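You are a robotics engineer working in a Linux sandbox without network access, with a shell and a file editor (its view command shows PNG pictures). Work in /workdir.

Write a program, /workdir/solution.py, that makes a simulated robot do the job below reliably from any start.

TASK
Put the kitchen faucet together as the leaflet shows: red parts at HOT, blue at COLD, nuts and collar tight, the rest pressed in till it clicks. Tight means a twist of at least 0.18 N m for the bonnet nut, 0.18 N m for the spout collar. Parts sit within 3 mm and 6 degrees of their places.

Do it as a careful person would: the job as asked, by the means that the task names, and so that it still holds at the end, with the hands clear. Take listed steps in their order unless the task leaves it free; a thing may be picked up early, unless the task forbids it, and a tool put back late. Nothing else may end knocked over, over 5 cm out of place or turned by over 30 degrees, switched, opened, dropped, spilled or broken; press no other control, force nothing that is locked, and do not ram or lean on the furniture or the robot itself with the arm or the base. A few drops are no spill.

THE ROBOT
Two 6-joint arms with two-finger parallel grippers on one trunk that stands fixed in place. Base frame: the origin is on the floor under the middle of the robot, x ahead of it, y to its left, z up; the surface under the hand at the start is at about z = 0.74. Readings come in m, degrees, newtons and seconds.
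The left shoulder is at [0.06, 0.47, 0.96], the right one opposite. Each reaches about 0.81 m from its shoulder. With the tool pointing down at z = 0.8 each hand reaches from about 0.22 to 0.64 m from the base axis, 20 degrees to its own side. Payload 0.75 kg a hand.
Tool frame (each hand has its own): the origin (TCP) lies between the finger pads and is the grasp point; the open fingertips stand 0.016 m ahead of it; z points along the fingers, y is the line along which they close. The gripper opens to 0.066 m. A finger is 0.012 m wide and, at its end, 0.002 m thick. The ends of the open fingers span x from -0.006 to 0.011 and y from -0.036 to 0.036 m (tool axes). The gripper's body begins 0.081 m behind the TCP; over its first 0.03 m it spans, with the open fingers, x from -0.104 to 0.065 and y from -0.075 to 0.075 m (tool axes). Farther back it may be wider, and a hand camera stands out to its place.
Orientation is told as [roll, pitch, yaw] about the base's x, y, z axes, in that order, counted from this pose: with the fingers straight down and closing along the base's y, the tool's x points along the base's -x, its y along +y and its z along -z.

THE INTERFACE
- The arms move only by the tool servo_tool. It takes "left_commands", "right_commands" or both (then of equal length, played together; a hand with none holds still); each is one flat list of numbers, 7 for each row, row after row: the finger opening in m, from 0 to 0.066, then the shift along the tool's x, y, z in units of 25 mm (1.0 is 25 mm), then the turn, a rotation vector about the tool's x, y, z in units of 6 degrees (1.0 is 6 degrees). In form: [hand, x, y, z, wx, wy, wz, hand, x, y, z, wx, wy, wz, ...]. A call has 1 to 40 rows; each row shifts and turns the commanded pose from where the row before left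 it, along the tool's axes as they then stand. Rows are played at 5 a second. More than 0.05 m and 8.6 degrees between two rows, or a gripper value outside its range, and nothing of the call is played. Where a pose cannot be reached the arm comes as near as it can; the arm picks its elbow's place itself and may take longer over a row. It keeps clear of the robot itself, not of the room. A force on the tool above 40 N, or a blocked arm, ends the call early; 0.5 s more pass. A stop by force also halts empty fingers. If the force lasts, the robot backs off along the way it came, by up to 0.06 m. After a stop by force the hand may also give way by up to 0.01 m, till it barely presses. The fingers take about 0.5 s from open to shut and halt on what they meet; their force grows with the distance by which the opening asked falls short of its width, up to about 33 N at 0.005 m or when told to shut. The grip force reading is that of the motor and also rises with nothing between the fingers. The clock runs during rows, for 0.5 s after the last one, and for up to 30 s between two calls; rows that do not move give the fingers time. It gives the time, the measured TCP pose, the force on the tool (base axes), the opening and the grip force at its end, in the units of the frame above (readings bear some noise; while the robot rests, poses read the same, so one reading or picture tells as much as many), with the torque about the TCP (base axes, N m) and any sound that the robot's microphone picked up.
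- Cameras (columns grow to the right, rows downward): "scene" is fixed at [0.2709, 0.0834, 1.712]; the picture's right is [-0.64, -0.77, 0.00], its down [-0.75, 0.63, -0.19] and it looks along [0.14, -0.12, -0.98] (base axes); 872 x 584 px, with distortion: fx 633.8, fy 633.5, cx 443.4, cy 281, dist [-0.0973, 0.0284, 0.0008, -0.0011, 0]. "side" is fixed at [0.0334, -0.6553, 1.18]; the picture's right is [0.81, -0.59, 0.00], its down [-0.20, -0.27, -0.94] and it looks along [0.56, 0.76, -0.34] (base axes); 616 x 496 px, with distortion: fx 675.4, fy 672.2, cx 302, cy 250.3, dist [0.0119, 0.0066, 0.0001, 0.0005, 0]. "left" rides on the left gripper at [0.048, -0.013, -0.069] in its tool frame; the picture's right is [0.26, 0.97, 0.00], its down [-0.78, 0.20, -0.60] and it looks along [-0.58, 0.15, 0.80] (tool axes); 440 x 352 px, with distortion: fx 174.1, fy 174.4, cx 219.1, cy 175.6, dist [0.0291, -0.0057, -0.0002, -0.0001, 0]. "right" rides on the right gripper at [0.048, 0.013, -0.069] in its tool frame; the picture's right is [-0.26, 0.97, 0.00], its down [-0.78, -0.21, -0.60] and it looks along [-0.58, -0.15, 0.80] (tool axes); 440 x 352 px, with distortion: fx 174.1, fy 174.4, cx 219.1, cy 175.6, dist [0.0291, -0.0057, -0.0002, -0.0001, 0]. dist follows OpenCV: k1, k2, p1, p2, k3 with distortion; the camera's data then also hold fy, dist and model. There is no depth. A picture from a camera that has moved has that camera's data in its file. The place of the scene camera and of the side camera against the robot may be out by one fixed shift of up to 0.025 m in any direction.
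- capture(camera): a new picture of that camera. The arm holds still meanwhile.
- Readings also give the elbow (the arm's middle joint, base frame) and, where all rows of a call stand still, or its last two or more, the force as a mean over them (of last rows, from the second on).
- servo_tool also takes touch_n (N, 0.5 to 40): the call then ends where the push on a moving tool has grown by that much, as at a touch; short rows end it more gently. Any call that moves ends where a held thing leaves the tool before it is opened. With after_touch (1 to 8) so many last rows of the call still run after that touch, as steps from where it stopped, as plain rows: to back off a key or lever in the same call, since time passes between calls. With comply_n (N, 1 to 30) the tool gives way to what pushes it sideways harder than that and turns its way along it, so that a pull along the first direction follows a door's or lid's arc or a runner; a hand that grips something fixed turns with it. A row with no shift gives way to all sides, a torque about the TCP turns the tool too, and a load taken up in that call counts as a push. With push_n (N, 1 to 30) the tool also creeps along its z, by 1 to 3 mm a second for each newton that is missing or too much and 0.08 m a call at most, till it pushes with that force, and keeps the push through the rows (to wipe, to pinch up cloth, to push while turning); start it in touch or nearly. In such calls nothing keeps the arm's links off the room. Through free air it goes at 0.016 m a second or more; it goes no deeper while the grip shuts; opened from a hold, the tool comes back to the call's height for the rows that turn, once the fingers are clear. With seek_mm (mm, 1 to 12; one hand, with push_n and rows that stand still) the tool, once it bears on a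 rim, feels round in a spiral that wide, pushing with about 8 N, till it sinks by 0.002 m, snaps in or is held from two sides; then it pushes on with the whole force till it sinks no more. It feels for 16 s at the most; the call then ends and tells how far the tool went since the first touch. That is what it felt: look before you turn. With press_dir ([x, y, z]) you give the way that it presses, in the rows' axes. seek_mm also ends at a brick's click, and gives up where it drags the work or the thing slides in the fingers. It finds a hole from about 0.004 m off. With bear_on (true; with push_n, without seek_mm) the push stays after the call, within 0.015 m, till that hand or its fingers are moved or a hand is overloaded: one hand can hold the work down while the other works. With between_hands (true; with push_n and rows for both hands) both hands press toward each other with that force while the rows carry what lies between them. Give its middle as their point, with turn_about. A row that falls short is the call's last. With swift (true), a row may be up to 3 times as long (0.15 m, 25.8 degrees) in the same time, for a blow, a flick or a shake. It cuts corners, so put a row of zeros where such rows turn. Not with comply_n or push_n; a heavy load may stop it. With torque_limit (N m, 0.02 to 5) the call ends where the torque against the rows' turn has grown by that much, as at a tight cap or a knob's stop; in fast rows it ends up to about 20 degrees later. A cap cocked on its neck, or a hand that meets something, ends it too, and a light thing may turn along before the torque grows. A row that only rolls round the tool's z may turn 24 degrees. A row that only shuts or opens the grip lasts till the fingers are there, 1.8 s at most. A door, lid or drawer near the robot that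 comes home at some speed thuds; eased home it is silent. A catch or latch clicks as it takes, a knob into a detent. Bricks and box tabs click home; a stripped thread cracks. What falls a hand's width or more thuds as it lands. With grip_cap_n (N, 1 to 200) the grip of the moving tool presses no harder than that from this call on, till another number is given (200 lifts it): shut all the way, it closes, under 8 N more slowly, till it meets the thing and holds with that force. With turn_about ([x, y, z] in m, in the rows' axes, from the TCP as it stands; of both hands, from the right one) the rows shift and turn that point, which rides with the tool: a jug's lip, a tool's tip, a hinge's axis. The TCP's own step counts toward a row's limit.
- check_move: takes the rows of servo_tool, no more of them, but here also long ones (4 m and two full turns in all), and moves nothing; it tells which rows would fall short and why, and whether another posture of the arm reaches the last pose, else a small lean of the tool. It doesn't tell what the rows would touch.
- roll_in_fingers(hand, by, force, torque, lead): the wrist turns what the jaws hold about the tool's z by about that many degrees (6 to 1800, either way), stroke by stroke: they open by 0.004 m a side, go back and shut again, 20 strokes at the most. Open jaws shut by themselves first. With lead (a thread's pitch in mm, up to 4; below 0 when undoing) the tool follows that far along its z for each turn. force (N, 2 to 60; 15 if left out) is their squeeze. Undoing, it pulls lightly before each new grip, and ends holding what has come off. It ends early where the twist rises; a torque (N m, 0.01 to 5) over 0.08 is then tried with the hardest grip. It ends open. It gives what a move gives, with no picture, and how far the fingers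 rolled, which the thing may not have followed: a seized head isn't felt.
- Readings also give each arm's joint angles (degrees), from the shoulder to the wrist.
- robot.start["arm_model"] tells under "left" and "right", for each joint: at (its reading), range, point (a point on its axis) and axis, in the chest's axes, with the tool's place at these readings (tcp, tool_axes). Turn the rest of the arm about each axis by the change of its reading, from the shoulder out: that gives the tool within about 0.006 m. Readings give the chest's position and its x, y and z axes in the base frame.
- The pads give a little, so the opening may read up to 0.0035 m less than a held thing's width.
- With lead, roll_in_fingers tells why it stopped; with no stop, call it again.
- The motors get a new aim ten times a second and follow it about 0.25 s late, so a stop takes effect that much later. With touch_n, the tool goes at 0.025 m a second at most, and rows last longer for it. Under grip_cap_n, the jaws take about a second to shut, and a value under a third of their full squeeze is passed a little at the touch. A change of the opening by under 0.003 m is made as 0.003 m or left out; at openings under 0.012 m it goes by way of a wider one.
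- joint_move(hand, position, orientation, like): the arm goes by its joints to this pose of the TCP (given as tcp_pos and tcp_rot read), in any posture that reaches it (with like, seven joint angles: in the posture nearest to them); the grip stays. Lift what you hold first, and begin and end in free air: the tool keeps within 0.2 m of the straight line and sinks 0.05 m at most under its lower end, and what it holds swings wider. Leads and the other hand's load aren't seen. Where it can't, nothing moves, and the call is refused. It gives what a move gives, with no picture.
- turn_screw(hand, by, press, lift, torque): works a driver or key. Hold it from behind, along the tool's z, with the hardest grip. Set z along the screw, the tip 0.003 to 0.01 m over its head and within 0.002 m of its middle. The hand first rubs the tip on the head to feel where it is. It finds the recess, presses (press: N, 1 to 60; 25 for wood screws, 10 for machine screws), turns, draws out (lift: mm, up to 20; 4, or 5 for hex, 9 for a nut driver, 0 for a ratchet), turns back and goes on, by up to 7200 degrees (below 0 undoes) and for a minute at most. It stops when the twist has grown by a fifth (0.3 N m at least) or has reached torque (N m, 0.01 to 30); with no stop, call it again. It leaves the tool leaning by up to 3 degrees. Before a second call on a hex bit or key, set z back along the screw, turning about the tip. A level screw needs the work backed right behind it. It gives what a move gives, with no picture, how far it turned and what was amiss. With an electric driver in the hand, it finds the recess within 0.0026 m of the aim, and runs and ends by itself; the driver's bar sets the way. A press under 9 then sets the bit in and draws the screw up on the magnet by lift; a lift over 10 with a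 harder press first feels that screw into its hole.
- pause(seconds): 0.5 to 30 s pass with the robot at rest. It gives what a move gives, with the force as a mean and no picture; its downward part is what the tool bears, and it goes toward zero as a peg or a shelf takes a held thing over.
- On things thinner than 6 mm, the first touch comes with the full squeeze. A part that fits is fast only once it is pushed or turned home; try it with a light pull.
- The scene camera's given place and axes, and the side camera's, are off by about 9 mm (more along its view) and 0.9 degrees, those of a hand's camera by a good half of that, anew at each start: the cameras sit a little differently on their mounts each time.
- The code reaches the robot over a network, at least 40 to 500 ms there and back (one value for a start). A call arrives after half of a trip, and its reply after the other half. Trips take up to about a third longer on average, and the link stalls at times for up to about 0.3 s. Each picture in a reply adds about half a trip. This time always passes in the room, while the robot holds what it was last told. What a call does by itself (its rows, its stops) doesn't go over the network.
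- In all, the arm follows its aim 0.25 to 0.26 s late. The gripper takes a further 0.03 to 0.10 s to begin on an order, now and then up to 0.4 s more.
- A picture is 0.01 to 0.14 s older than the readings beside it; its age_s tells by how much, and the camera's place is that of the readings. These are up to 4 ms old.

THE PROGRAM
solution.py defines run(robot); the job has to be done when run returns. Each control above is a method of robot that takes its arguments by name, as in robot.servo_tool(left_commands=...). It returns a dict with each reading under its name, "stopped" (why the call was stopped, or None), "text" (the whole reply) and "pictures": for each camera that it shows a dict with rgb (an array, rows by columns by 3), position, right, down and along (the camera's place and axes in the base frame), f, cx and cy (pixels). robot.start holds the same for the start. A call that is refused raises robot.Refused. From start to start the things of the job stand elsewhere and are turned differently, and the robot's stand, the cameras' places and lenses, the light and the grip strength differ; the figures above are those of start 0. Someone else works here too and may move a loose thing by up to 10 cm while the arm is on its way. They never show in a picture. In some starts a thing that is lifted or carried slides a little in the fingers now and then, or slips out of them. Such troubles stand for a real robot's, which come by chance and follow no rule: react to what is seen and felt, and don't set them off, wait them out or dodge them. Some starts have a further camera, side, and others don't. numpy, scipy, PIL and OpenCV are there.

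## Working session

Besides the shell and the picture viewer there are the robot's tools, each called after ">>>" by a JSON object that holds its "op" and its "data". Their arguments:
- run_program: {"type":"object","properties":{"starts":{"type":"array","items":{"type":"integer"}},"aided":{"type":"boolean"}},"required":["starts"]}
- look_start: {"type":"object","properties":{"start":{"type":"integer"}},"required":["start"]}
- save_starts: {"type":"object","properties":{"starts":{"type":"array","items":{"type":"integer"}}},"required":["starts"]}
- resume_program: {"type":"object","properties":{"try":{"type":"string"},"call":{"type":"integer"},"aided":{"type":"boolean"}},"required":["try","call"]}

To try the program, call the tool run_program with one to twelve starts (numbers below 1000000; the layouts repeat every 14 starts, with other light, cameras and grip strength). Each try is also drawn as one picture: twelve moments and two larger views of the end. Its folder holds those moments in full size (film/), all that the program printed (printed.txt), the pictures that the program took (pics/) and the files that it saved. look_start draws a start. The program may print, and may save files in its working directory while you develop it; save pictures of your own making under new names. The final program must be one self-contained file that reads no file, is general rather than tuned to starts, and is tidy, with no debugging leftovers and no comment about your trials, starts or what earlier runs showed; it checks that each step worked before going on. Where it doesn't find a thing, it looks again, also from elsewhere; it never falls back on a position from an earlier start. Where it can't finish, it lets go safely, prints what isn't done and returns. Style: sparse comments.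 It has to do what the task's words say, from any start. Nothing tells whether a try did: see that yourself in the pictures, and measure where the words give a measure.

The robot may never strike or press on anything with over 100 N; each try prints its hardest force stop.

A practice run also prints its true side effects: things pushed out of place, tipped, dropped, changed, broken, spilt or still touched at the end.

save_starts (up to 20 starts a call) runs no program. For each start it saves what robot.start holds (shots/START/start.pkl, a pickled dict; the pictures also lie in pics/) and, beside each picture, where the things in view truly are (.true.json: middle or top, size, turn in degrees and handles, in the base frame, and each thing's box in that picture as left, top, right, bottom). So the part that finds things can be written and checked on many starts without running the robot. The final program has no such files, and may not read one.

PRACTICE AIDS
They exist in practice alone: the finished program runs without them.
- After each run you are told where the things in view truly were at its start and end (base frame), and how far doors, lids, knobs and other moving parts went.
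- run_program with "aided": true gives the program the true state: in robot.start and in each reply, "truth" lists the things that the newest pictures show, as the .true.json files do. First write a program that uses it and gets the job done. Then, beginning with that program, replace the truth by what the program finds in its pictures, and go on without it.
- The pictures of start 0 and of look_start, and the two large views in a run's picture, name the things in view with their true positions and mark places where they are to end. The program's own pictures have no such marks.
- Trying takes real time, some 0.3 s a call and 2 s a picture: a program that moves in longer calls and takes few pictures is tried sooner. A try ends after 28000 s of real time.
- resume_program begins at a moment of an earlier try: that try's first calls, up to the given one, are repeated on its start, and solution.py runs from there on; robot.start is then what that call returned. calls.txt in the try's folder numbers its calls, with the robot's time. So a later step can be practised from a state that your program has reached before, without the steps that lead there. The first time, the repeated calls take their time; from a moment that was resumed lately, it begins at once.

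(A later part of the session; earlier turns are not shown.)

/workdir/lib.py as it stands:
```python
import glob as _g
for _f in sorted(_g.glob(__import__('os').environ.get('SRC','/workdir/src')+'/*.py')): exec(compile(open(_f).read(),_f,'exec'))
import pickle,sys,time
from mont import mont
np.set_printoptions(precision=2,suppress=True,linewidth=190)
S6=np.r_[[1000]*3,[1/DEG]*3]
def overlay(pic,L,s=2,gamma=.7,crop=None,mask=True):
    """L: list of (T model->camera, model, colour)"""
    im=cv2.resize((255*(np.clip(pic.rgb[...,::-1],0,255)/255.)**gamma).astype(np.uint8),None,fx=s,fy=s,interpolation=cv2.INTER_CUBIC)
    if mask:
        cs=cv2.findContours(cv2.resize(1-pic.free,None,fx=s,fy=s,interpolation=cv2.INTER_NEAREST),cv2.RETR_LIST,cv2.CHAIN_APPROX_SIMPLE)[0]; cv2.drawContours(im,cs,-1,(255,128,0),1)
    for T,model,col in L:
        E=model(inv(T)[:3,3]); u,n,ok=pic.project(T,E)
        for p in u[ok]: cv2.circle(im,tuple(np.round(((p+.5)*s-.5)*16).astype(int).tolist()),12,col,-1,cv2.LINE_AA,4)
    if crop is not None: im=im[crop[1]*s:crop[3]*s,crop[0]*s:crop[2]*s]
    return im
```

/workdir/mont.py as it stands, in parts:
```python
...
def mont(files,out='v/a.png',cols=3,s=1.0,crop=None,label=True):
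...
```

```bash
cd /workdir && cat stub.sh; cat devjob.py; grep -n "RECIPES = " -B22 -A14 solution.py
```

```text
#!/bin/sh
cd /workdir && printf "import sys; sys.path.insert(0,'/workdir')\nfrom devjob import *\nrun=${2:-driver}($1)\n" > solution.py
from dev import *
import json,functools
from PIL import Image
NAMES={'red valve cartridge':RED_CARTRIDGE,'blue valve cartridge':BLUE_CARTRIDGE,'red index button':RED_BUTTON,'blue index button':BLUE_BUTTON,'bonnet nut':NUT,'spout collar':COLLAR,'cross handle':HANDLE,'spout bushing':BUSHING,'spout board':SPOUT_BOARD,'cartridge board':CARTRIDGE_BOARD,'gooseneck spout':SPOUT}
class DevStop(Exception): pass
G=dict(job=None,rb=None,B=None,pics=[],depth=0)
def true_base(arms):
    l,r=[apply(pose(a.errors[:3])@a.base,a.points[1]) for a in arms]; d=l-r
    return upright((l+r)/2*[1,1,0],np.arctan2(d[1],d[0])-np.pi/2)@pose([-.06,0,0])
def f1(x): return '['+' '.join(f'{v:.1f}' for v in np.ravel(x))+']'
def yawof(T): return np.degrees(logm(T[:3,:3])[2])
def tiltof(T): return np.degrees(np.arccos(np.clip(T[2,2],-1,1)))
def tru(shape,p):
    rb=G['rb']; B=G['B'] if G['B'] is not None else true_base(G['job'].arms)
    c=[t for t in rb.truth or [] if NAMES.get(t['name']) is shape]
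    if not c: return ''
    pos=lambda t:apply(B@upright([*t['centre'][:2],t['foot_top_z'][0]],(t['yaw']+90)*DEG),[.0565*(shape is SPOUT),0,0])
    if c[0]['tilt']>20 and len(c)==1: return f"| true centre {f1(apply(B,c[0]['centre'])*1000)} tilt {c[0]['tilt']}"
    t=min(c,key=lambda t:norm(pos(t)-p))
    return f"| true-est {f1((pos(t)-p)*1000)} yaw {t['yaw']+90:.0f} tilt {t['tilt']}"
def log(*a): rb=G['rb']; say(rb.n,f't{rb.time:.0f}',*a)
def state(a): return f"{a.side[0]} F{f1(a.force)} Mz {a.torque[2]:.2f} w {a.width*1000:.1f}"
def partstate(a):
    T=a.tool@a.held; port=min((HOT,MIDDLE,COLD),key=lambda c:norm((T[:3,3]-c)[:2]))+PORT_TOP*UP
    return f"foot{f1((T[:3,3]-port)*1000)} tilt{f1(np.degrees(T[:2,2]))}"+(f" yaw {yawof(T):.1f}" if a.thing.shape.period else '')
def hook(cls,name,after=None,before=None):
    f=getattr(cls,name)
    @functools.wraps(f)
    def g(*a,**k):
        if G['rb'] is None: return f(*a,**k)
        c=before(*a,**k) if before else None
        r=f(*a,**k)
        if after: after(r,c,*a,**k)
        return r
    setattr(cls,name,g)
_read=Arm.read
def read_more(a,reply):
    _read(a,reply); get=lambda n:np.array(reply[f"{a.side}_{n}"],float)
    a.squeeze=float(get("gripper_force")); a.force=a.base[:3,:3]@get("mean force" if f"{a.side}_mean force" in reply else "force"); a.reply=reply
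Arm.read=read_more
def note(pic,L):
    if G['pics']: G['pics'][-1]['L']+=L
def a_look(pic,c,a): G['pics'].append(dict(n=G['rb'].n,side=a.side,T=pic.T,eye=a.eye,w=a.width,L=[],tag='',q=a.q,held=a.held if a.thing else None)); 
hook(Arm,'look',a_look)
def a_reg(ok,T0,a,pic,model=None):
    P=next(P for P in G['pics'][::-1] if P['q'] is pic.q or (P['q']==pic.q).all()); P['T']=pic.T; P['ok']=ok; G['reg']='reg'+(f1((untwist(inv(T0)@pic.T)*S6)[:3]) if ok else '-')
hook(Arm,'register',a_reg,lambda a,pic,model=None:pic.T)
def shname(s): return next(k for k,v in SHAPES.items() if v is s)
def mark(tag,*L):
    P=G['pics'][-1]; P['tag']=tag; P['L']+=[(shname(s),T) for s,T in L]
_fu=fit_upright
def b_loc(job,a,th,wide=False): G['fits']=[]; return th.T
def a_loc(d,T0,job,a,th,wide=False):
    f=min(G["fits"],key=lambda f:norm((f.T@th.stance.rest-th.T)[:3,3])); mark('locate',(th.shape,th.T))
    log('  locate',G['reg'],f'q {f.quality:.2f} s {f.support:.0f} alt',f1([10*g.quality for g in G['fits'] if norm(g.T-f.T)>.004 and g.quality>.25]),'d',f1((untwist(inv(T0)@th.T)*S6)[[0,1,5]]),tru(th.shape,th.p))
import lib
def fit_upright_logged(*a):
    f=_fu(*a); G.setdefault('fits',[]).append(f); return f
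lib.__dict__['fit_upright']=fit_upright_logged
hook(Job,'locate',a_loc,b_loc)
def a_insp(f,h0,job,a,w=None):
    T=a.tool@a.held; f=G['last_fit']
    for P in G['pics'][-1-bool(w):]: P['tag']='inspect'; P['L'].append((shname(BARE_SPOUT if a.thing.shape is SPOUT else a.thing.shape),T))
    log('  inspect'+'-SLID'*bool(norm((inv(G['g0'])@a.gripped)[:2,2:])>1e-6),G['reg'],f'q {f.quality:.2f} s {f.support:.0f} d',f1((np.r_[apply(a.held,RECIPES[a.thing.shape].grip*UP)-apply(h0,RECIPES[a.thing.shape].grip*UP),logm(a.held[:3,:3]@h0[:3,:3].T)])*S6),f'w {a.width*1000:.1f}',partstate(a),tru(a.thing.shape,T[:3,3]))
hook(Job,'inspect',a_insp,lambda job,a,w=None:(G.__setitem__('g0',a.gripped),a.held)[1])
hook(Arm,'seek',lambda r,c,a:log('   SEEK',str(G['rb'].log[-2][-1]['stopped'])[30:70],state(a),partstate(a),a.sounds))
def a_find(path,t0,rm):
    if len(rm.nodes)>2 or not path: log('  way',rm.arm.side[0],len(path),'rows',len(rm.nodes),'nodes',len(rm.edges),'edges',f'{time.process_time()-t0:.1f}s','toll',f'{rm.toll(path).max():.1f}' if path else '-')
hook(Roadmap,'find',a_find,lambda rm:time.process_time())
_search=search
def search_logged(*a,**k):
    G['last_fit']=f=_search(*a,**k); return f
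lib.__dict__['search']=search_logged
def a_check(r,c,job,a,th,port): mark('check',(th.shape,th.T)); log('  CHECK',th.shape.name,G['reg'],f'rise {(r if r is not None else np.nan)*1000:.1f} q {G["last_fit"].quality:.2f} yaw {yawof(th.T):.1f}',tru(th.shape,port+UP*(PORT_TOP+RECIPES[th.shape].home)))
hook(Job,'check',a_check)
def b_pick(job,a,th,g):
    T=th.T@g; log(' pick',a.side,th.shape.name,f1(th.p*1000),f'az {np.degrees(np.arctan2(-T[1,1]*0-T[0,1],T[1,1])):.0f} lean {np.degrees(np.arccos(-T[2,2])):.0f} strain {job.room.strain(a,[T],gripper_points(RECIPES[th.shape].opening),th):.1f}')
hook(Job,'pick',None,b_pick)
hook(Arm,'jump',None,lambda a,q:log('   STOP',str(a.reply['stopped'])[:110],a.reply.get('heard') or '') if a.reply.get('stopped') and 'sank' not in str(a.reply['stopped']) else None)
hook(Job,'set_down',lambda r,c,job,a,s,st:log(' set down'),lambda job,a,s,st:log(' set_down',f1(s*1000),'tilt',round(st.tilt/DEG)))
hook(Job,'berth',lambda r,c,*a,**k:G.__setitem__('berth',r))
hook(Job,'strokes',lambda r,c,*a:log('  strokes',r[0].side,np.degrees(r[1]).round(),np.degrees(r[2][[0,-1]]).round()))
lib.__dict__['print']=lambda *a:log('TROUBLE',*[str(x)[:200] for x in a]) if G['rb'] else print(*a)
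def a_follow(r,c,a,path,load=None,tip=None,**k):
    if load is not None and a.thing and norm((a.tool@a.held)[:2,3]*[1,0])<.01 and abs((a.tool@a.held)[1,3])<.12: log(f'   push {norm(a.load):.0f}',state(a),partstate(a),a.reply.get('heard') or '')
    elif load is not None and not a.thing and a.opening==0: G.setdefault('mz',[]).append(f"{a.torque[2]*100:.0f}"+(a.reply.get('heard') or '')); G['last']=state(a)
    elif G.get('mz'): log('   stroke',' '.join(G.pop('mz')),G['last'])
    elif a.reply.get('heard'): log('   heard',a.reply['heard'])
hook(Arm,'follow',a_follow)
hook(Arm,'follow',lambda r,c,a,path,load=None,tip=None,**k:G.setdefault('moves',[]).append(dict(n=G['rb'].n,side=a.side,q0=c[0],aim0=c[1],goal=path[-1],prev=path[-2] if len(path)>1 else c[0],rows=len(path),aim=a.aim,q=a.q,rub=a.rub,heft=a.heft(a.q),load=load is not None,held=a.thing.shape.name if a.thing else '',w=a.width)),lambda a,*x,**k:(a.q,a.aim))
hook(Arm,'grip',lambda r,c,a,o,**k:log('  grip',state(a),a.squeeze,a.reply.get('heard') or '') if o==0 and k.get('grip_cap_n')==200 else None)
def a_stock(r,c,room,pics):
    job=G['job']; rb=G['rb']
    log('stock',len(pics),'pics:',', '.join(f"{t.shape.name} {f1(t.p*1000)}"+(f" TILT {tiltof(t.T):.0f}" if t.toppled else '') for t in room.things if t.state!=FITTED))
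    if G['B'] is not None and rb.truth:
        seen={(t['name'],tuple(t['centre'][:2])):t for l in rb.log[-36:] for t in l[-1].get('truth') or []}
        log('TRUTH',', '.join(f"{t['name']} {f1(apply(G['B'],t['centre'])*1000)} t{t['tilt']}" for t in seen.values() if t['name'] in NAMES))
        G['stocks']=G.get('stocks',0)+1
        if G['stocks']>G.get('most',8): G['stocks']=0; raise DevStop('dev: enough surveys')
    if G['B'] is None and rb.truth:
        B=true_base(job.arms); seen={(t['name'],tuple(t['centre'][:2])):t for l in rb.log[-40:] for t in l[-1].get('truth') or []}; P=[];Q=[]
        for t in seen.values():
            sh=NAMES.get(t['name'])
            for th in room.things:
                if th.shape is sh and isinstance(sh,Part) and sh is not SPOUT and norm((apply(B,t['centre'])-th.p)[:2])<.02: P.append(t['centre'][:2]); Q.append(th.p[:2])
        P,Q=np.array(P),np.array(Q); z=lambda X:(X-X.mean(0))@[1,1j]; ang=np.angle((z(Q)*z(P).conj()).sum()); R=expm(UP*ang); G['B']=pose(np.r_[Q.mean(0),0]-R@np.r_[P.mean(0),0],R); log('B',f1(G['B'][:3,3]*1000),np.degrees(ang).round(1))
hook(Room,'take_stock',a_stock)
def save(name):
    job=G['job']; rb=G['rb']
    P(open(f'ck_{name}.pkl','wb')).dump((rb.n,[{k:v for k,v in a.__dict__.items() if k!='robot'} for a in job.arms],dict(room=job.room,done=job.done,B=G['B'],rest={k:v for k,v in job.__dict__.items() if k not in('arms','room','done','arm','faults','robot')})))
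def b_build(job,shape,port): G['stocks']=0; save(job.done); log('STEP',job.done,shape.name,f'cpu {time.process_time():.0f}')
def load(path,rb):
    arms,ex=restore(path,rb); job=Job.__new__(Job); job.__dict__.update(ex.get('rest',{})); job.arm=None; job.robot=rb; job.arms,job.room,job.done=arms,ex['room'],ex['done']; G['B']=ex['B']
    job.faults=(Trouble,getattr(rb,'Refused',Trouble)); job.__dict__.setdefault('surveys',1); job.room.__dict__.setdefault('missed',[]); job.room.__dict__.setdefault('bare',0*CELLS)
    for a in arms:
        a.__dict__.setdefault('failures',[])
        if isinstance(a.sightings,list): a.sightings={tuple(q):(s,w) for q,s,w in a.sightings}
    for t in job.room.things: t.__dict__.setdefault('state',FITTED if t.__dict__.get('fitted') else LOOSE); t.__dict__.setdefault('home',False); t.__dict__.setdefault('doubtful',False); t.__dict__.setdefault('stance',t.shape); t.__dict__.setdefault('toppled',False); t.__dict__.setdefault('pinch',None)
    return job
def final():
    rb=G['rb']
    if not rb.truth: return
    T={}
    for c in('scene','left','right'):
        for t in rb.capture(camera=c).get('truth') or []: T[t['name'],tuple(t['centre'])]=t
    rb.truth=list(T.values()); bad=[]
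    for sh,port in STEPS:
        s=tru(sh,port+UP*(PORT_TOP+RECIPES[sh].home)); say('FINAL',sh.name,s)
def dump():
    pickle.dump(G.pop('moves',[]),open('moves.pkl','wb')); pickle.dump(G['pics'],open('pics.pkl','wb')); pickle.dump([(n,name,{a:b for a,b in k.items() if not a.endswith('commands')},r) for n,name,k,r in G['rb'].log],open('log.pkl','wb'))
def driver(ck=None,upto=len(STEPS),only=None,prep=None,most=8):
    G['most']=most
    def run(robot):
        rb=Proxy(robot); LOG[0]=None; G.update(rb=rb,B=None,pics=[]); t0=time.process_time()
        try:
            if ck:
                job=G['job']=load(ck,rb)
                for a in job.arms: a.read(robot.start) if a.side+'_tcp_pos' in robot.start else None
            else:
                job=G['job']=Job(rb); job.begin()
            try:
                for i in range(job.done,upto):
                    if prep: prep(job,i)
                    if only is None or i in only: b_build(job,*STEPS[i]); STEPS[i][0] is SPOUT and job.look_ahead(); job.persist(STEPS[i][0].name,job.build,*STEPS[i])
                    job.done+=1
                save(job.done)
            except (Trouble,robot.Refused,DevStop) as t: log('GAVE UP',t); print('GAVE UP',t)
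            job.leave(); final(); log('END done',job.done,f'cpu {time.process_time()-t0:.0f}'); print('done',job.done)
        except Exception: say(traceback.format_exc()); print(traceback.format_exc()[-500:])
        finally: dump()
    return run
def picture(run,d):
    f=d['file']; j=json.load(open(f+'.json')); j=j.get('camera',j); j['rgb']=np.array(Image.open(f+'.png').convert('RGB')); p=Picture(j); p.T=d['T']
    for h in gripper_hulls(d['w']): p.cover(apply(inv(d['eye']),h))
    return p

def pictures(run):
    import glob
    D=pickle.load(open(f'/workdir/runs/{run}/pics.pkl','rb'))
    F=sorted((f[:-5] for f in glob.glob(f'/workdir/runs/{run}/pics/*.json') if f.endswith(('left.json','right.json')) and not os.path.basename(f).startswith('000')),key=lambda f:int(os.path.basename(f).split('_')[0]))
    if not glob.glob(f'/workdir/runs/{run}/pics/000*'): F=next(F[k:] for k in (0,1,2) if all(f.endswith(d['side']) for d,f in zip(D,F[k:])))
    for d,f in zip(D,F): d['file']=f; assert f.endswith(d['side']),(d['n'],f)
    return D

def shift(job,shape,spot,k=0):
    th=[t for t in job.room.things if t.shape is shape and t.state==LOOSE][k]; spot=np.array([*spot,TABLE])
    s,arm,grasp=job.plan(th,spot,shape); log('DEV shift',shape.name,s)
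    if arm and job.pick(arm,th,grasp): job.set_down(arm,spot,shape)
hook(Job,'tamp',lambda r,c,job,th,port:log('  tamped',r),lambda job,th,port:log(' TAMP'))
hook(Descent,'push',lambda r,c,d,z,force=0:None if d.arm.thing else log(f'   tamp {force}',state(d.arm),f'level {d.level*1000:.1f}',d.arm.sounds))
hook(Job,'overhead',lambda r,c,job:(G.setdefault('scenes',[]).append((G['rb'].n,r.T if r else None)),None if r else log('  no overhead')))
def a_exam(r,c,job,th):
    for P in G['pics'][c:]: P['tag']='examine'; P['L'].append((shname(th.stance),th.T@inv(th.stance.rest)))
    log('  EXAMINE',th.shape.name,len(G['pics'])-c,'views -> stance',round(th.stance.tilt/DEG),'tilt',round(tiltof(th.T)),f1(th.p*1000),tru(th.shape,th.p))
hook(Job,'examine',a_exam,lambda job,th:len(G['pics']))

def revive(ck,shape,prep=None,upto=len(STEPS)):
    """Goes on from a moment of an unaided try, with the calibration of an aided one."""
    def p(job,i):
        if not G.get('revived'):
            G['revived']=1
            for a in job.arms: a.opening=0 if prep is held_spout and a.side=="right" else a.width if a.width>.01 else .04; a.jump(a.q)
            if shape: next(t for t in job.room.things if t.shape is shape and t.state==LOOSE).state=LOST
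            if prep: prep(job)
    G['revived']=0
    return driver(ck,upto,prep=p,most=4)

def seated_handle(job):
    a=job.arms[1]; th=next(t for t in job.room.things if t.shape is HANDLE and t.state==LOOSE); r=RECIPES[HANDLE]
    th.lay(upright(COLD+(PORT_TOP+r.rest)*UP),HANDLE); th.state,th.home=SEATED,False; job.arm=a
    a.held=inv(backed(a.tool,-.03))@th.T
def by_start(cases):
    def run(robot):
        p=np.array(robot.start['pictures']['scene']['position']) if 'scene' in robot.start.get('pictures',{}) else None
        key=open('/workdir/case.txt').read().split()
        open('/workdir/case.txt','w').write(' '.join(key[1:]))
        cases[key[0]]()(robot)
    return run

_servo=Arm.servo
def servo_drop(a,numbers,**o):
    n=len(numbers)//7
    if a.thing is None or G.get('fuse') is None or o: return _servo(a,numbers,**o)
    if G['fuse']>=n-1: G['fuse']-=n-1; return _servo(a,numbers,**o)
    k,G['fuse']=G['fuse'],None; rows=np.reshape(numbers,(-1,7))[:k+3].copy(); rows[k:,0]=min(a.width+.006,OPEN)
    rows=np.r_[rows,[[rows[-1,0],0,0,0,0,0,0]]*2]
    _servo(a,rows.ravel().tolist()); r=dict(_servo(a,[0.]*21)); r['stopped']='dev drop'; a.reply=r
    G['dropped']=f1((a.tool@a.held)[:3,3]*1000); G['arming']=None; G['dropcall']=G['rb'].n; return r
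Arm.servo=servo_drop
_pick=Job.pick
def pick_drop(job,a,th,g):
    if G.get('arming') is th.shape: G['fuse']=G['fuse0']
    try: return _pick(job,a,th,g)
    finally:
        if G.get('dropped'): G['arming']=None
Job.pick=pick_drop
_back=Job.back_out
def back_save(job,a):
    _back(job,a)
    if G.get('dropcall') and a is job.arms[1]: G.pop('dropcall'); save(f'd{job.done}'); log('SAVED',f'ck_d{job.done}.pkl call',G['rb'].n)
Job.back_out=back_save
def carry(job,shape,port):
    for arm in job.arms:
        if arm.thing and (arm.thing.shape is not shape or arm.thing.toppled or arm.thing.pinch): job.put_aside(arm)
    arm=next((a for a in job.arms if a.thing),None) or job.fetch(shape,port); r=RECIPES[shape]
    strain,yaw=job.berth(arm,arm.thing,inv(arm.held),r.seat(port))
    if strain==np.inf: job.put_aside(arm); raise Trouble('askew')
    if G.get('dropped'): job.inspect(arm); T=arm.tool@arm.held; log('HELD',tru(shape,T[:3,3]),'est tilt',round(tiltof(T)))
    else: job.travel(arm,Descent(arm,upright(port+PORT_TOP*UP,yaw)).at(r.hover+.018)); G['fuse']=None
    job.put_aside(arm)
def where(shape):
    out=set()
    for l in G['rb'].log[G['mark']:G['mark']+45]:
        for t in l[-1].get('truth') or []:
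            if NAMES.get(t['name']) is shape: out.add(f"{f1(np.round(apply(G['B'],t['centre'])*1000))}t{t['tilt']}".replace('.0',''))
    return ' '.join(sorted(out)[:3])
def dropper(steps=(0,1,2,3,4,7,9,10),ck=None,span=(5,34),real=False,seed=0):
    def run(robot):
        rb=Proxy(robot); LOG[0]=None; G.update(rb=rb,B=None,pics=[],most=3,dropped=None,arming=None,fuse=None)
        rnd=np.random.default_rng(seed+int(abs(np.sum(robot.start['left_joint angles']))*1000))
        try:
            if ck:
                job=G['job']=load(ck,rb)
                for a in job.arms: a.read(robot.start) if a.side+'_tcp_pos' in robot.start else None
            else: job=G['job']=Job(rb); job.begin()
            for j,i in enumerate(steps or (rnd.choice([0,0,3,7]),rnd.choice([1,2]),9,10)):
                shape,port=STEPS[i]; job.done=i; t0=rb.time; G['stocks']=0; log('STEP',i,shape.name)
                G.update(arming=shape,fuse0=int(rnd.integers(*span)),dropped=None,fuse=None)
                if ck and j==0: G.update(arming=None,dropped='(before)')
                troubles=[]; n0=len(rb.log)
                try: job.persist(shape.name,job.build if real else lambda *a:carry(job,*a),shape,port); res='OK'
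                except (Trouble,robot.Refused,DevStop) as t: res='FAIL '+str(t)[:40]
                G['mark']=next((k+3 for k in range(n0,len(rb.log)) if rb.log[k][2].get('left_commands',rb.log[k][2].get('right_commands'))==[0.]*21 and k>n0+12),n0)
                line=f"{i} {shape.name} fuse {G['fuse0']} at {G['dropped']} -> {res} {rb.time-t0:.0f}s {where(shape)[:60]}"; log('RESULT',line); print(line)
                if res!='OK':
                    if real: break
                    G.update(arming=None,fuse=None); job.leave()
                    for t in job.room.things:
                        if t.shape is shape and t.state==LOST: t.state=LOOSE
                    if sum(t.shape is shape for t in job.room.things)<STOCK[shape]: STOCK[shape]-=1
            job.leave(); log('END')
        except Exception: say(traceback.format_exc()); print(traceback.format_exc()[-500:])
        finally: dump(); STOCK.update(STOCK0)
    return run
STOCK0=dict(STOCK)
def held_spout(job):
    a=job.arms[1]; th=next(t for t in job.room.things if t.shape is SPOUT); a.opening=0
    a.thing,th.state=th,HELD; a.held=a.gripped=pickle.load(open('/workdir/H303.pkl','rb'))
    next(t for t in job.room.things if t.shape is BLUE_BUTTON).T=upright([-.167,.021,TABLE])
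    a.move(raised(a.tool,.053),.008,load=0); job.inspect(a)
    if G.get('aside'): job.put_aside(a); log('PUT BACK',tru(SPOUT,th.p))

def again(run,step,less=()):
    def make():
        for s in less: STOCK[s]-=1
        return dropper((step,),ck=f'/workdir/runs/{run}/ck_d{step}.pkl')
    return make
1331-
1332-class Recipe:
1333-    """How a part is taken and fitted, in mm: the grip's height over its foot, the fingers' opening and the widths that they
1334-    may close to; the foot's height over the port where it hovers, at the rims it has to pass, at rest and at home.
1335-    The force, in N, is the hardest that it's pressed with."""
1336-
1337-    def __init__(self, grip, opening, widths, hover, rims, rest, home, finish, force, leans=(0, 10, 20, 28, 35, 42)):
1338-        self.grip, self.opening, self.hover, self.rest, self.home = np.array([grip, opening, hover, rest, home]) * MM
1339-        self.widths, self.rims = np.array(widths) * MM, np.array(rims) * MM
1340-        self.finish, self.force, self.leans = finish, force, np.array(leans) * DEG
1341-
1342-    def holds(self, width):
1343-        return self.widths[0] < width < self.widths[1]
1344-
1345-    def grasp(self, azimuth, lean):
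1346-        """The tool's pose in the part's frame."""
1347-        return hand_pose(self.grip * UP, azimuth, lean) @ pose(-PAD)
1348-
1349-    def seat(self, port):
1350-        return port + (PORT_TOP + self.home) * UP
1351-
1352-
1353:RECIPES = {
1354-    BUSHING: Recipe(27, 42, (22.5, 28), 3, [0], -17, -20, "push", 28),
1355-    **dict.fromkeys((RED_CARTRIDGE, BLUE_CARTRIDGE), Recipe(37.5, 38, (12, 17.5), 3, [0], -24, -25, "push", 20)),
1356-    COLLAR: Recipe(16, 56, (35, 42), 12, [9, 0], -5.5, -10.3, "screw", 4),
1357-    NUT: Recipe(11, 54, (32, 38.5), 6, [0], -5, -10, "screw", 4),
1358-    SPOUT: Recipe(85, 45, (14.5, 19), 20, [15], -23, -26, "click", 40, (45, 50, 55)),
1359-    HANDLE: Recipe(25, 42, (19, 34), 34, [31], 17, 14.7, "click", 40),
1360-    **dict.fromkeys((RED_BUTTON, BLUE_BUTTON), Recipe(13.3, 34, (14, 19), 50, [], 46, 42.3, "click", 28))}
1361-STEPS = [(BUSHING, MIDDLE), (RED_CARTRIDGE, HOT), (BLUE_CARTRIDGE, COLD), (COLLAR, MIDDLE), (NUT, HOT), (NUT, COLD),
1362-         (SPOUT, MIDDLE), (HANDLE, HOT), (HANDLE, COLD), (RED_BUTTON, HOT), (BLUE_BUTTON, COLD)]
1363-# The left hand's x, y, z, azimuth and lean; the right hand's are their mirror images.
1364-VIEWS = [(-.13, .11, 1.04, -15, 5), (-.06, .2, 1.03, -90, 0), (-.08, .14, 1.03, 50, 0), (-.21, .17, .94, -10, 0),
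1365-         (-.19, .05, .92, -80, 0), (-.17, .04, .93, 30, 0), (-.06, .07, .93, -40, 10), (0, .03, .92, -50, 30)]
1366-PARK, WATCH = (-.25, .3, 1.02, 0, 0), (-.21, .08, 1.08, -20, 15)
1367-ROUND_ABOUT = np.arange(-180, 180, 15) * DEG
```

```bash
cd /workdir && grep -n "def inspect" -A52 solution.py; grep -n "def check" -A32 solution.py; grep -n "def locate" -A32 solution.py; grep -n "    def register" -A26 solution.py
```

```text
1634:    def inspect(self, arm, watcher=None):
1635-        """Measures how the part sits in the fingers, and where the faucet is. The spout's turn takes views from afar."""
1636-        shape, pic = arm.thing.shape, arm.look()
1637-        if arm.width < SHUT:
1638-            raise Trouble("it has left the fingers")
1639-        behind = copy.deepcopy(pic)
1640-        for hull in shape.hulls():
1641-            behind.cover(apply(inv(arm.eye) @ arm.held, hull), 5)
1642-        arm.register(behind, self.room.faucet)
1643-        bare = shape is SPOUT and norm((arm.tool @ arm.held)[:3, 3] - RECIPES[SPOUT].seat(MIDDLE)) > .026
1644-        slip = lambda: SPOUT.slip(pic, inv(arm.eye) @ arm.held)
1645-        views, model = [(pic, arm.eye)], BARE_SPOUT if bare else STANCES[shape][0] if arm.thing.toppled else shape
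1646-        if watcher:
1647-            views += [(far, inv(arm.tool) @ far.T) for far in (self.look(watcher), self.overhead()) if far]
1648-            if bare and slip() is None:
1649-                regain(arm, views)
1650-            moves = lattice([0], span(.004, .002), span(.006, .003), span(12 * DEG, 1.5 * DEG))
1651-            turned = search(views[1:], model, arm.held, spread(2, [1.5, 1.5, 4]), moves, 12)
1652-            arm.gripped = arm.gripped @ upright(0, yaw_of(inv(arm.gripped) @ turned.T))
1653-        refit(arm, views, model)
1654-        if bare:
1655-            rise = pose((slip() or 0) * UP)
1656-            arm.held, arm.gripped = arm.held @ rise, arm.gripped @ rise
1657-
1658-    def check(self, arm, thing, port):
1659-        """Tells how far over its home a part is seen to sit on a port, or None if it isn't there."""
1660-        pic, recipe, crossed = self.look(arm), RECIPES[thing.shape], thing.shape is HANDLE
1661-        model, cov = RAISED_HANDLE if crossed else thing.shape, spread([.4, .4, 3], [.5, .5, 4 if thing.shape.period else .01])
1662-        moves = lattice([0], [0], np.arange(-.002, recipe.hover - recipe.home, .001), span(6 * DEG * crossed, 3 * DEG))
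1663-        homes = [upright(recipe.seat(port), thing.yaw + turn) for turn in span(45 * DEG * crossed, 15 * DEG)]
1664-        fit = max((search([(pic, pic.T)], model, home, cov, moves) for home in homes), key=lambda f: f.score)
1665-        if fit.quality > .33:
1666-            thing.T = fit.T @ upright(0, -np.pi / 2 * round(yaw_of(inv(thing.T) @ fit.T) / (np.pi / 2)))
1667-            return fit.T[2, 3] - recipe.seat(port)[2]
1668-
1669-    # Planning
1670-
1671-    def berth(self, arm, thing, grasp, foot, stance=None):
1672-        """The strain and the yaw of the easiest way to set a part on a port or, in some stance, on the table.
1673-
1674-        A lying part is left across the arm's reach, where a roll of the wrist can right it."""
1675-        yaws = np.arange(0, 2 * np.pi, thing.shape.period) if thing.shape.period and not stance else ROUND_ABOUT
1676-        if stance and stance.tilt:
1677-            yaws = yaws[abs(np.cos(yaws - arm.azimuth(foot))) < .5]
1678-        ends = [(yaw, upright(foot, yaw) @ (stance or thing.shape).rest @ grasp) for yaw in yaws]
1679-        return self.room.easiest(arm, thing, [(yaw, [T, raised(T, .05), backed(T, .03)]) for yaw, T in ends])
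1680-
1681-    def grasp(self, arm, thing, lean):
1682-        """The strain and the pose of the easiest grasp at a lean."""
1683-        shape, recipe = thing.shape, RECIPES[thing.shape]
1684-        azimuths = np.radians([80] if shape is SPOUT else (45, 135, 225, 315)) if shape.period else ROUND_ABOUT
1685-        goals = [thing.T @ recipe.grasp(azimuth, lean) for azimuth in azimuths]
1686-        strain, grasp = self.easiest_grasp(arm, thing, goals)
1658:    def check(self, arm, thing, port):
1659-        """Tells how far over its home a part is seen to sit on a port, or None if it isn't there."""
1660-        pic, recipe, crossed = self.look(arm), RECIPES[thing.shape], thing.shape is HANDLE
1661-        model, cov = RAISED_HANDLE if crossed else thing.shape, spread([.4, .4, 3], [.5, .5, 4 if thing.shape.period else .01])
1662-        moves = lattice([0], [0], np.arange(-.002, recipe.hover - recipe.home, .001), span(6 * DEG * crossed, 3 * DEG))
1663-        homes = [upright(recipe.seat(port), thing.yaw + turn) for turn in span(45 * DEG * crossed, 15 * DEG)]
1664-        fit = max((search([(pic, pic.T)], model, home, cov, moves) for home in homes), key=lambda f: f.score)
1665-        if fit.quality > .33:
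1666-            thing.T = fit.T @ upright(0, -np.pi / 2 * round(yaw_of(inv(thing.T) @ fit.T) / (np.pi / 2)))
1667-            return fit.T[2, 3] - recipe.seat(port)[2]
1668-
1669-    # Planning
1670-
1671-    def berth(self, arm, thing, grasp, foot, stance=None):
1672-        """The strain and the yaw of the easiest way to set a part on a port or, in some stance, on the table.
1673-
1674-        A lying part is left across the arm's reach, where a roll of the wrist can right it."""
1675-        yaws = np.arange(0, 2 * np.pi, thing.shape.period) if thing.shape.period and not stance else ROUND_ABOUT
1676-        if stance and stance.tilt:
1677-            yaws = yaws[abs(np.cos(yaws - arm.azimuth(foot))) < .5]
1678-        ends = [(yaw, upright(foot, yaw) @ (stance or thing.shape).rest @ grasp) for yaw in yaws]
1679-        return self.room.easiest(arm, thing, [(yaw, [T, raised(T, .05), backed(T, .03)]) for yaw, T in ends])
1680-
1681-    def grasp(self, arm, thing, lean):
1682-        """The strain and the pose of the easiest grasp at a lean."""
1683-        shape, recipe = thing.shape, RECIPES[thing.shape]
1684-        azimuths = np.radians([80] if shape is SPOUT else (45, 135, 225, 315)) if shape.period else ROUND_ABOUT
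1685-        goals = [thing.T @ recipe.grasp(azimuth, lean) for azimuth in azimuths]
1686-        strain, grasp = self.easiest_grasp(arm, thing, goals)
1687-        return strain + 4 * (lean < 0), arm, grasp
1688-
1689-    def easiest_grasp(self, arm, thing, goals):
1690-        """The least strain among tool poses round a thing, and that pose in the thing's frame."""
1620:    def locate(self, arm, thing, wide=False):
1621-        """Looks at a loose thing from close by. Tells whether it stands about as it was thought to."""
1622-        pic, stance, T = self.look(arm), thing.stance, thing.place
1623-        fits = [fit_upright([pic], stance, T)]
1624-        if wide and thing.shape is not SPOUT and not thing.toppled:
1625-            fits += [fit for fit, _ in sweep([pic], stance, T[:2, 3] + VICINITY, T[2, 3], 3)]
1626-        fit = max(fits, key=lambda f: f.score * (1.4 if f is fits[0] else not self.room.taken(thing.shape, f.T, thing)))
1627-        if fit.quality < (.22 if thing.toppled else .3):
1628-            raise thing.lost()
1629-        yaw = yaw_of(inv(T) @ fit.T)
1630-        turn = wrap(yaw, stance.period) if stance.period else 0
1631-        thing.lay(fit.T @ upright(0, turn - yaw), stance)
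1632-        return norm((fit.T - T)[:3, 3]) < .008 and abs(turn) < 12 * DEG
1633-
1634-    def inspect(self, arm, watcher=None):
1635-        """Measures how the part sits in the fingers, and where the faucet is. The spout's turn takes views from afar."""
1636-        shape, pic = arm.thing.shape, arm.look()
1637-        if arm.width < SHUT:
1638-            raise Trouble("it has left the fingers")
1639-        behind = copy.deepcopy(pic)
1640-        for hull in shape.hulls():
1641-            behind.cover(apply(inv(arm.eye) @ arm.held, hull), 5)
1642-        arm.register(behind, self.room.faucet)
1643-        bare = shape is SPOUT and norm((arm.tool @ arm.held)[:3, 3] - RECIPES[SPOUT].seat(MIDDLE)) > .026
1644-        slip = lambda: SPOUT.slip(pic, inv(arm.eye) @ arm.held)
1645-        views, model = [(pic, arm.eye)], BARE_SPOUT if bare else STANCES[shape][0] if arm.thing.toppled else shape
1646-        if watcher:
1647-            views += [(far, inv(arm.tool) @ far.T) for far in (self.look(watcher), self.overhead()) if far]
1648-            if bare and slip() is None:
1649-                regain(arm, views)
1650-            moves = lattice([0], span(.004, .002), span(.006, .003), span(12 * DEG, 1.5 * DEG))
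1651-            turned = search(views[1:], model, arm.held, spread(2, [1.5, 1.5, 4]), moves, 12)
1652-            arm.gripped = arm.gripped @ upright(0, yaw_of(inv(arm.gripped) @ turned.T))
956:    def register(self, pic, model=faucet_body):
957-        """Refines the calibration, and the picture's pose, by the faucet in it."""
958-        pic.T, J = self.camera_jacobian(pic.q)
959-        fit = find_faucet(pic, model, 2 * J @ self.cov @ J.T + 8 * VIEW_NOISE)
960-        if not fit:
961-            return False
962-        seen = inv(fit.T) @ pic.T
963-        weight = inv(inv(adjoint(seen).T @ fit.info @ adjoint(seen) + np.eye(6)) + VIEW_NOISE)
964-        self.sightings[tuple(pic.q)] = seen, weight
965-        self.calibrate()
966-        camera = self.camera_jacobian(pic.q)[0]
967-        pic.T = camera @ twist(VIEW_NOISE @ weight @ untwist(inv(camera) @ seen))
968-        self.fix = pic.T @ inv(camera)
969-        return True
970-
971-
972-# ---------------------------------------------------------------- the work area
973-
974-LOOSE, HELD, SEATED, FITTED, LOST = range(5)
975-VICINITY = np.array([[-.03], [.03]])
976-SLIDE = .025  # room that is left under the spout, which can slide a long way in the fingers
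977-CELLS = np.stack(np.meshgrid(*(np.arange(a, b, .004) for a, b in zip(*BENCH)), 0, indexing="ij"), -1)[:, :, 0]
978-JOLTS = np.array([twist(v) for v in np.random.default_rng(0).multivariate_normal(np.zeros(6), spread(3, 10), 1000)])
979-
980-
981-class Thing:
982-    def __init__(self, shape, T, stance=None):
```

```bash
cd /workdir && P=runs/069_start351/pics && python - <<'E'
from mont import *
P='runs/069_start351/pics/'
mont([P+f'{n}_left.png' for n in (163,166,172,178,183,194)],cols=3,s=2.8,crop=(120,40,320,220))
E
```

```text
(no output)
```

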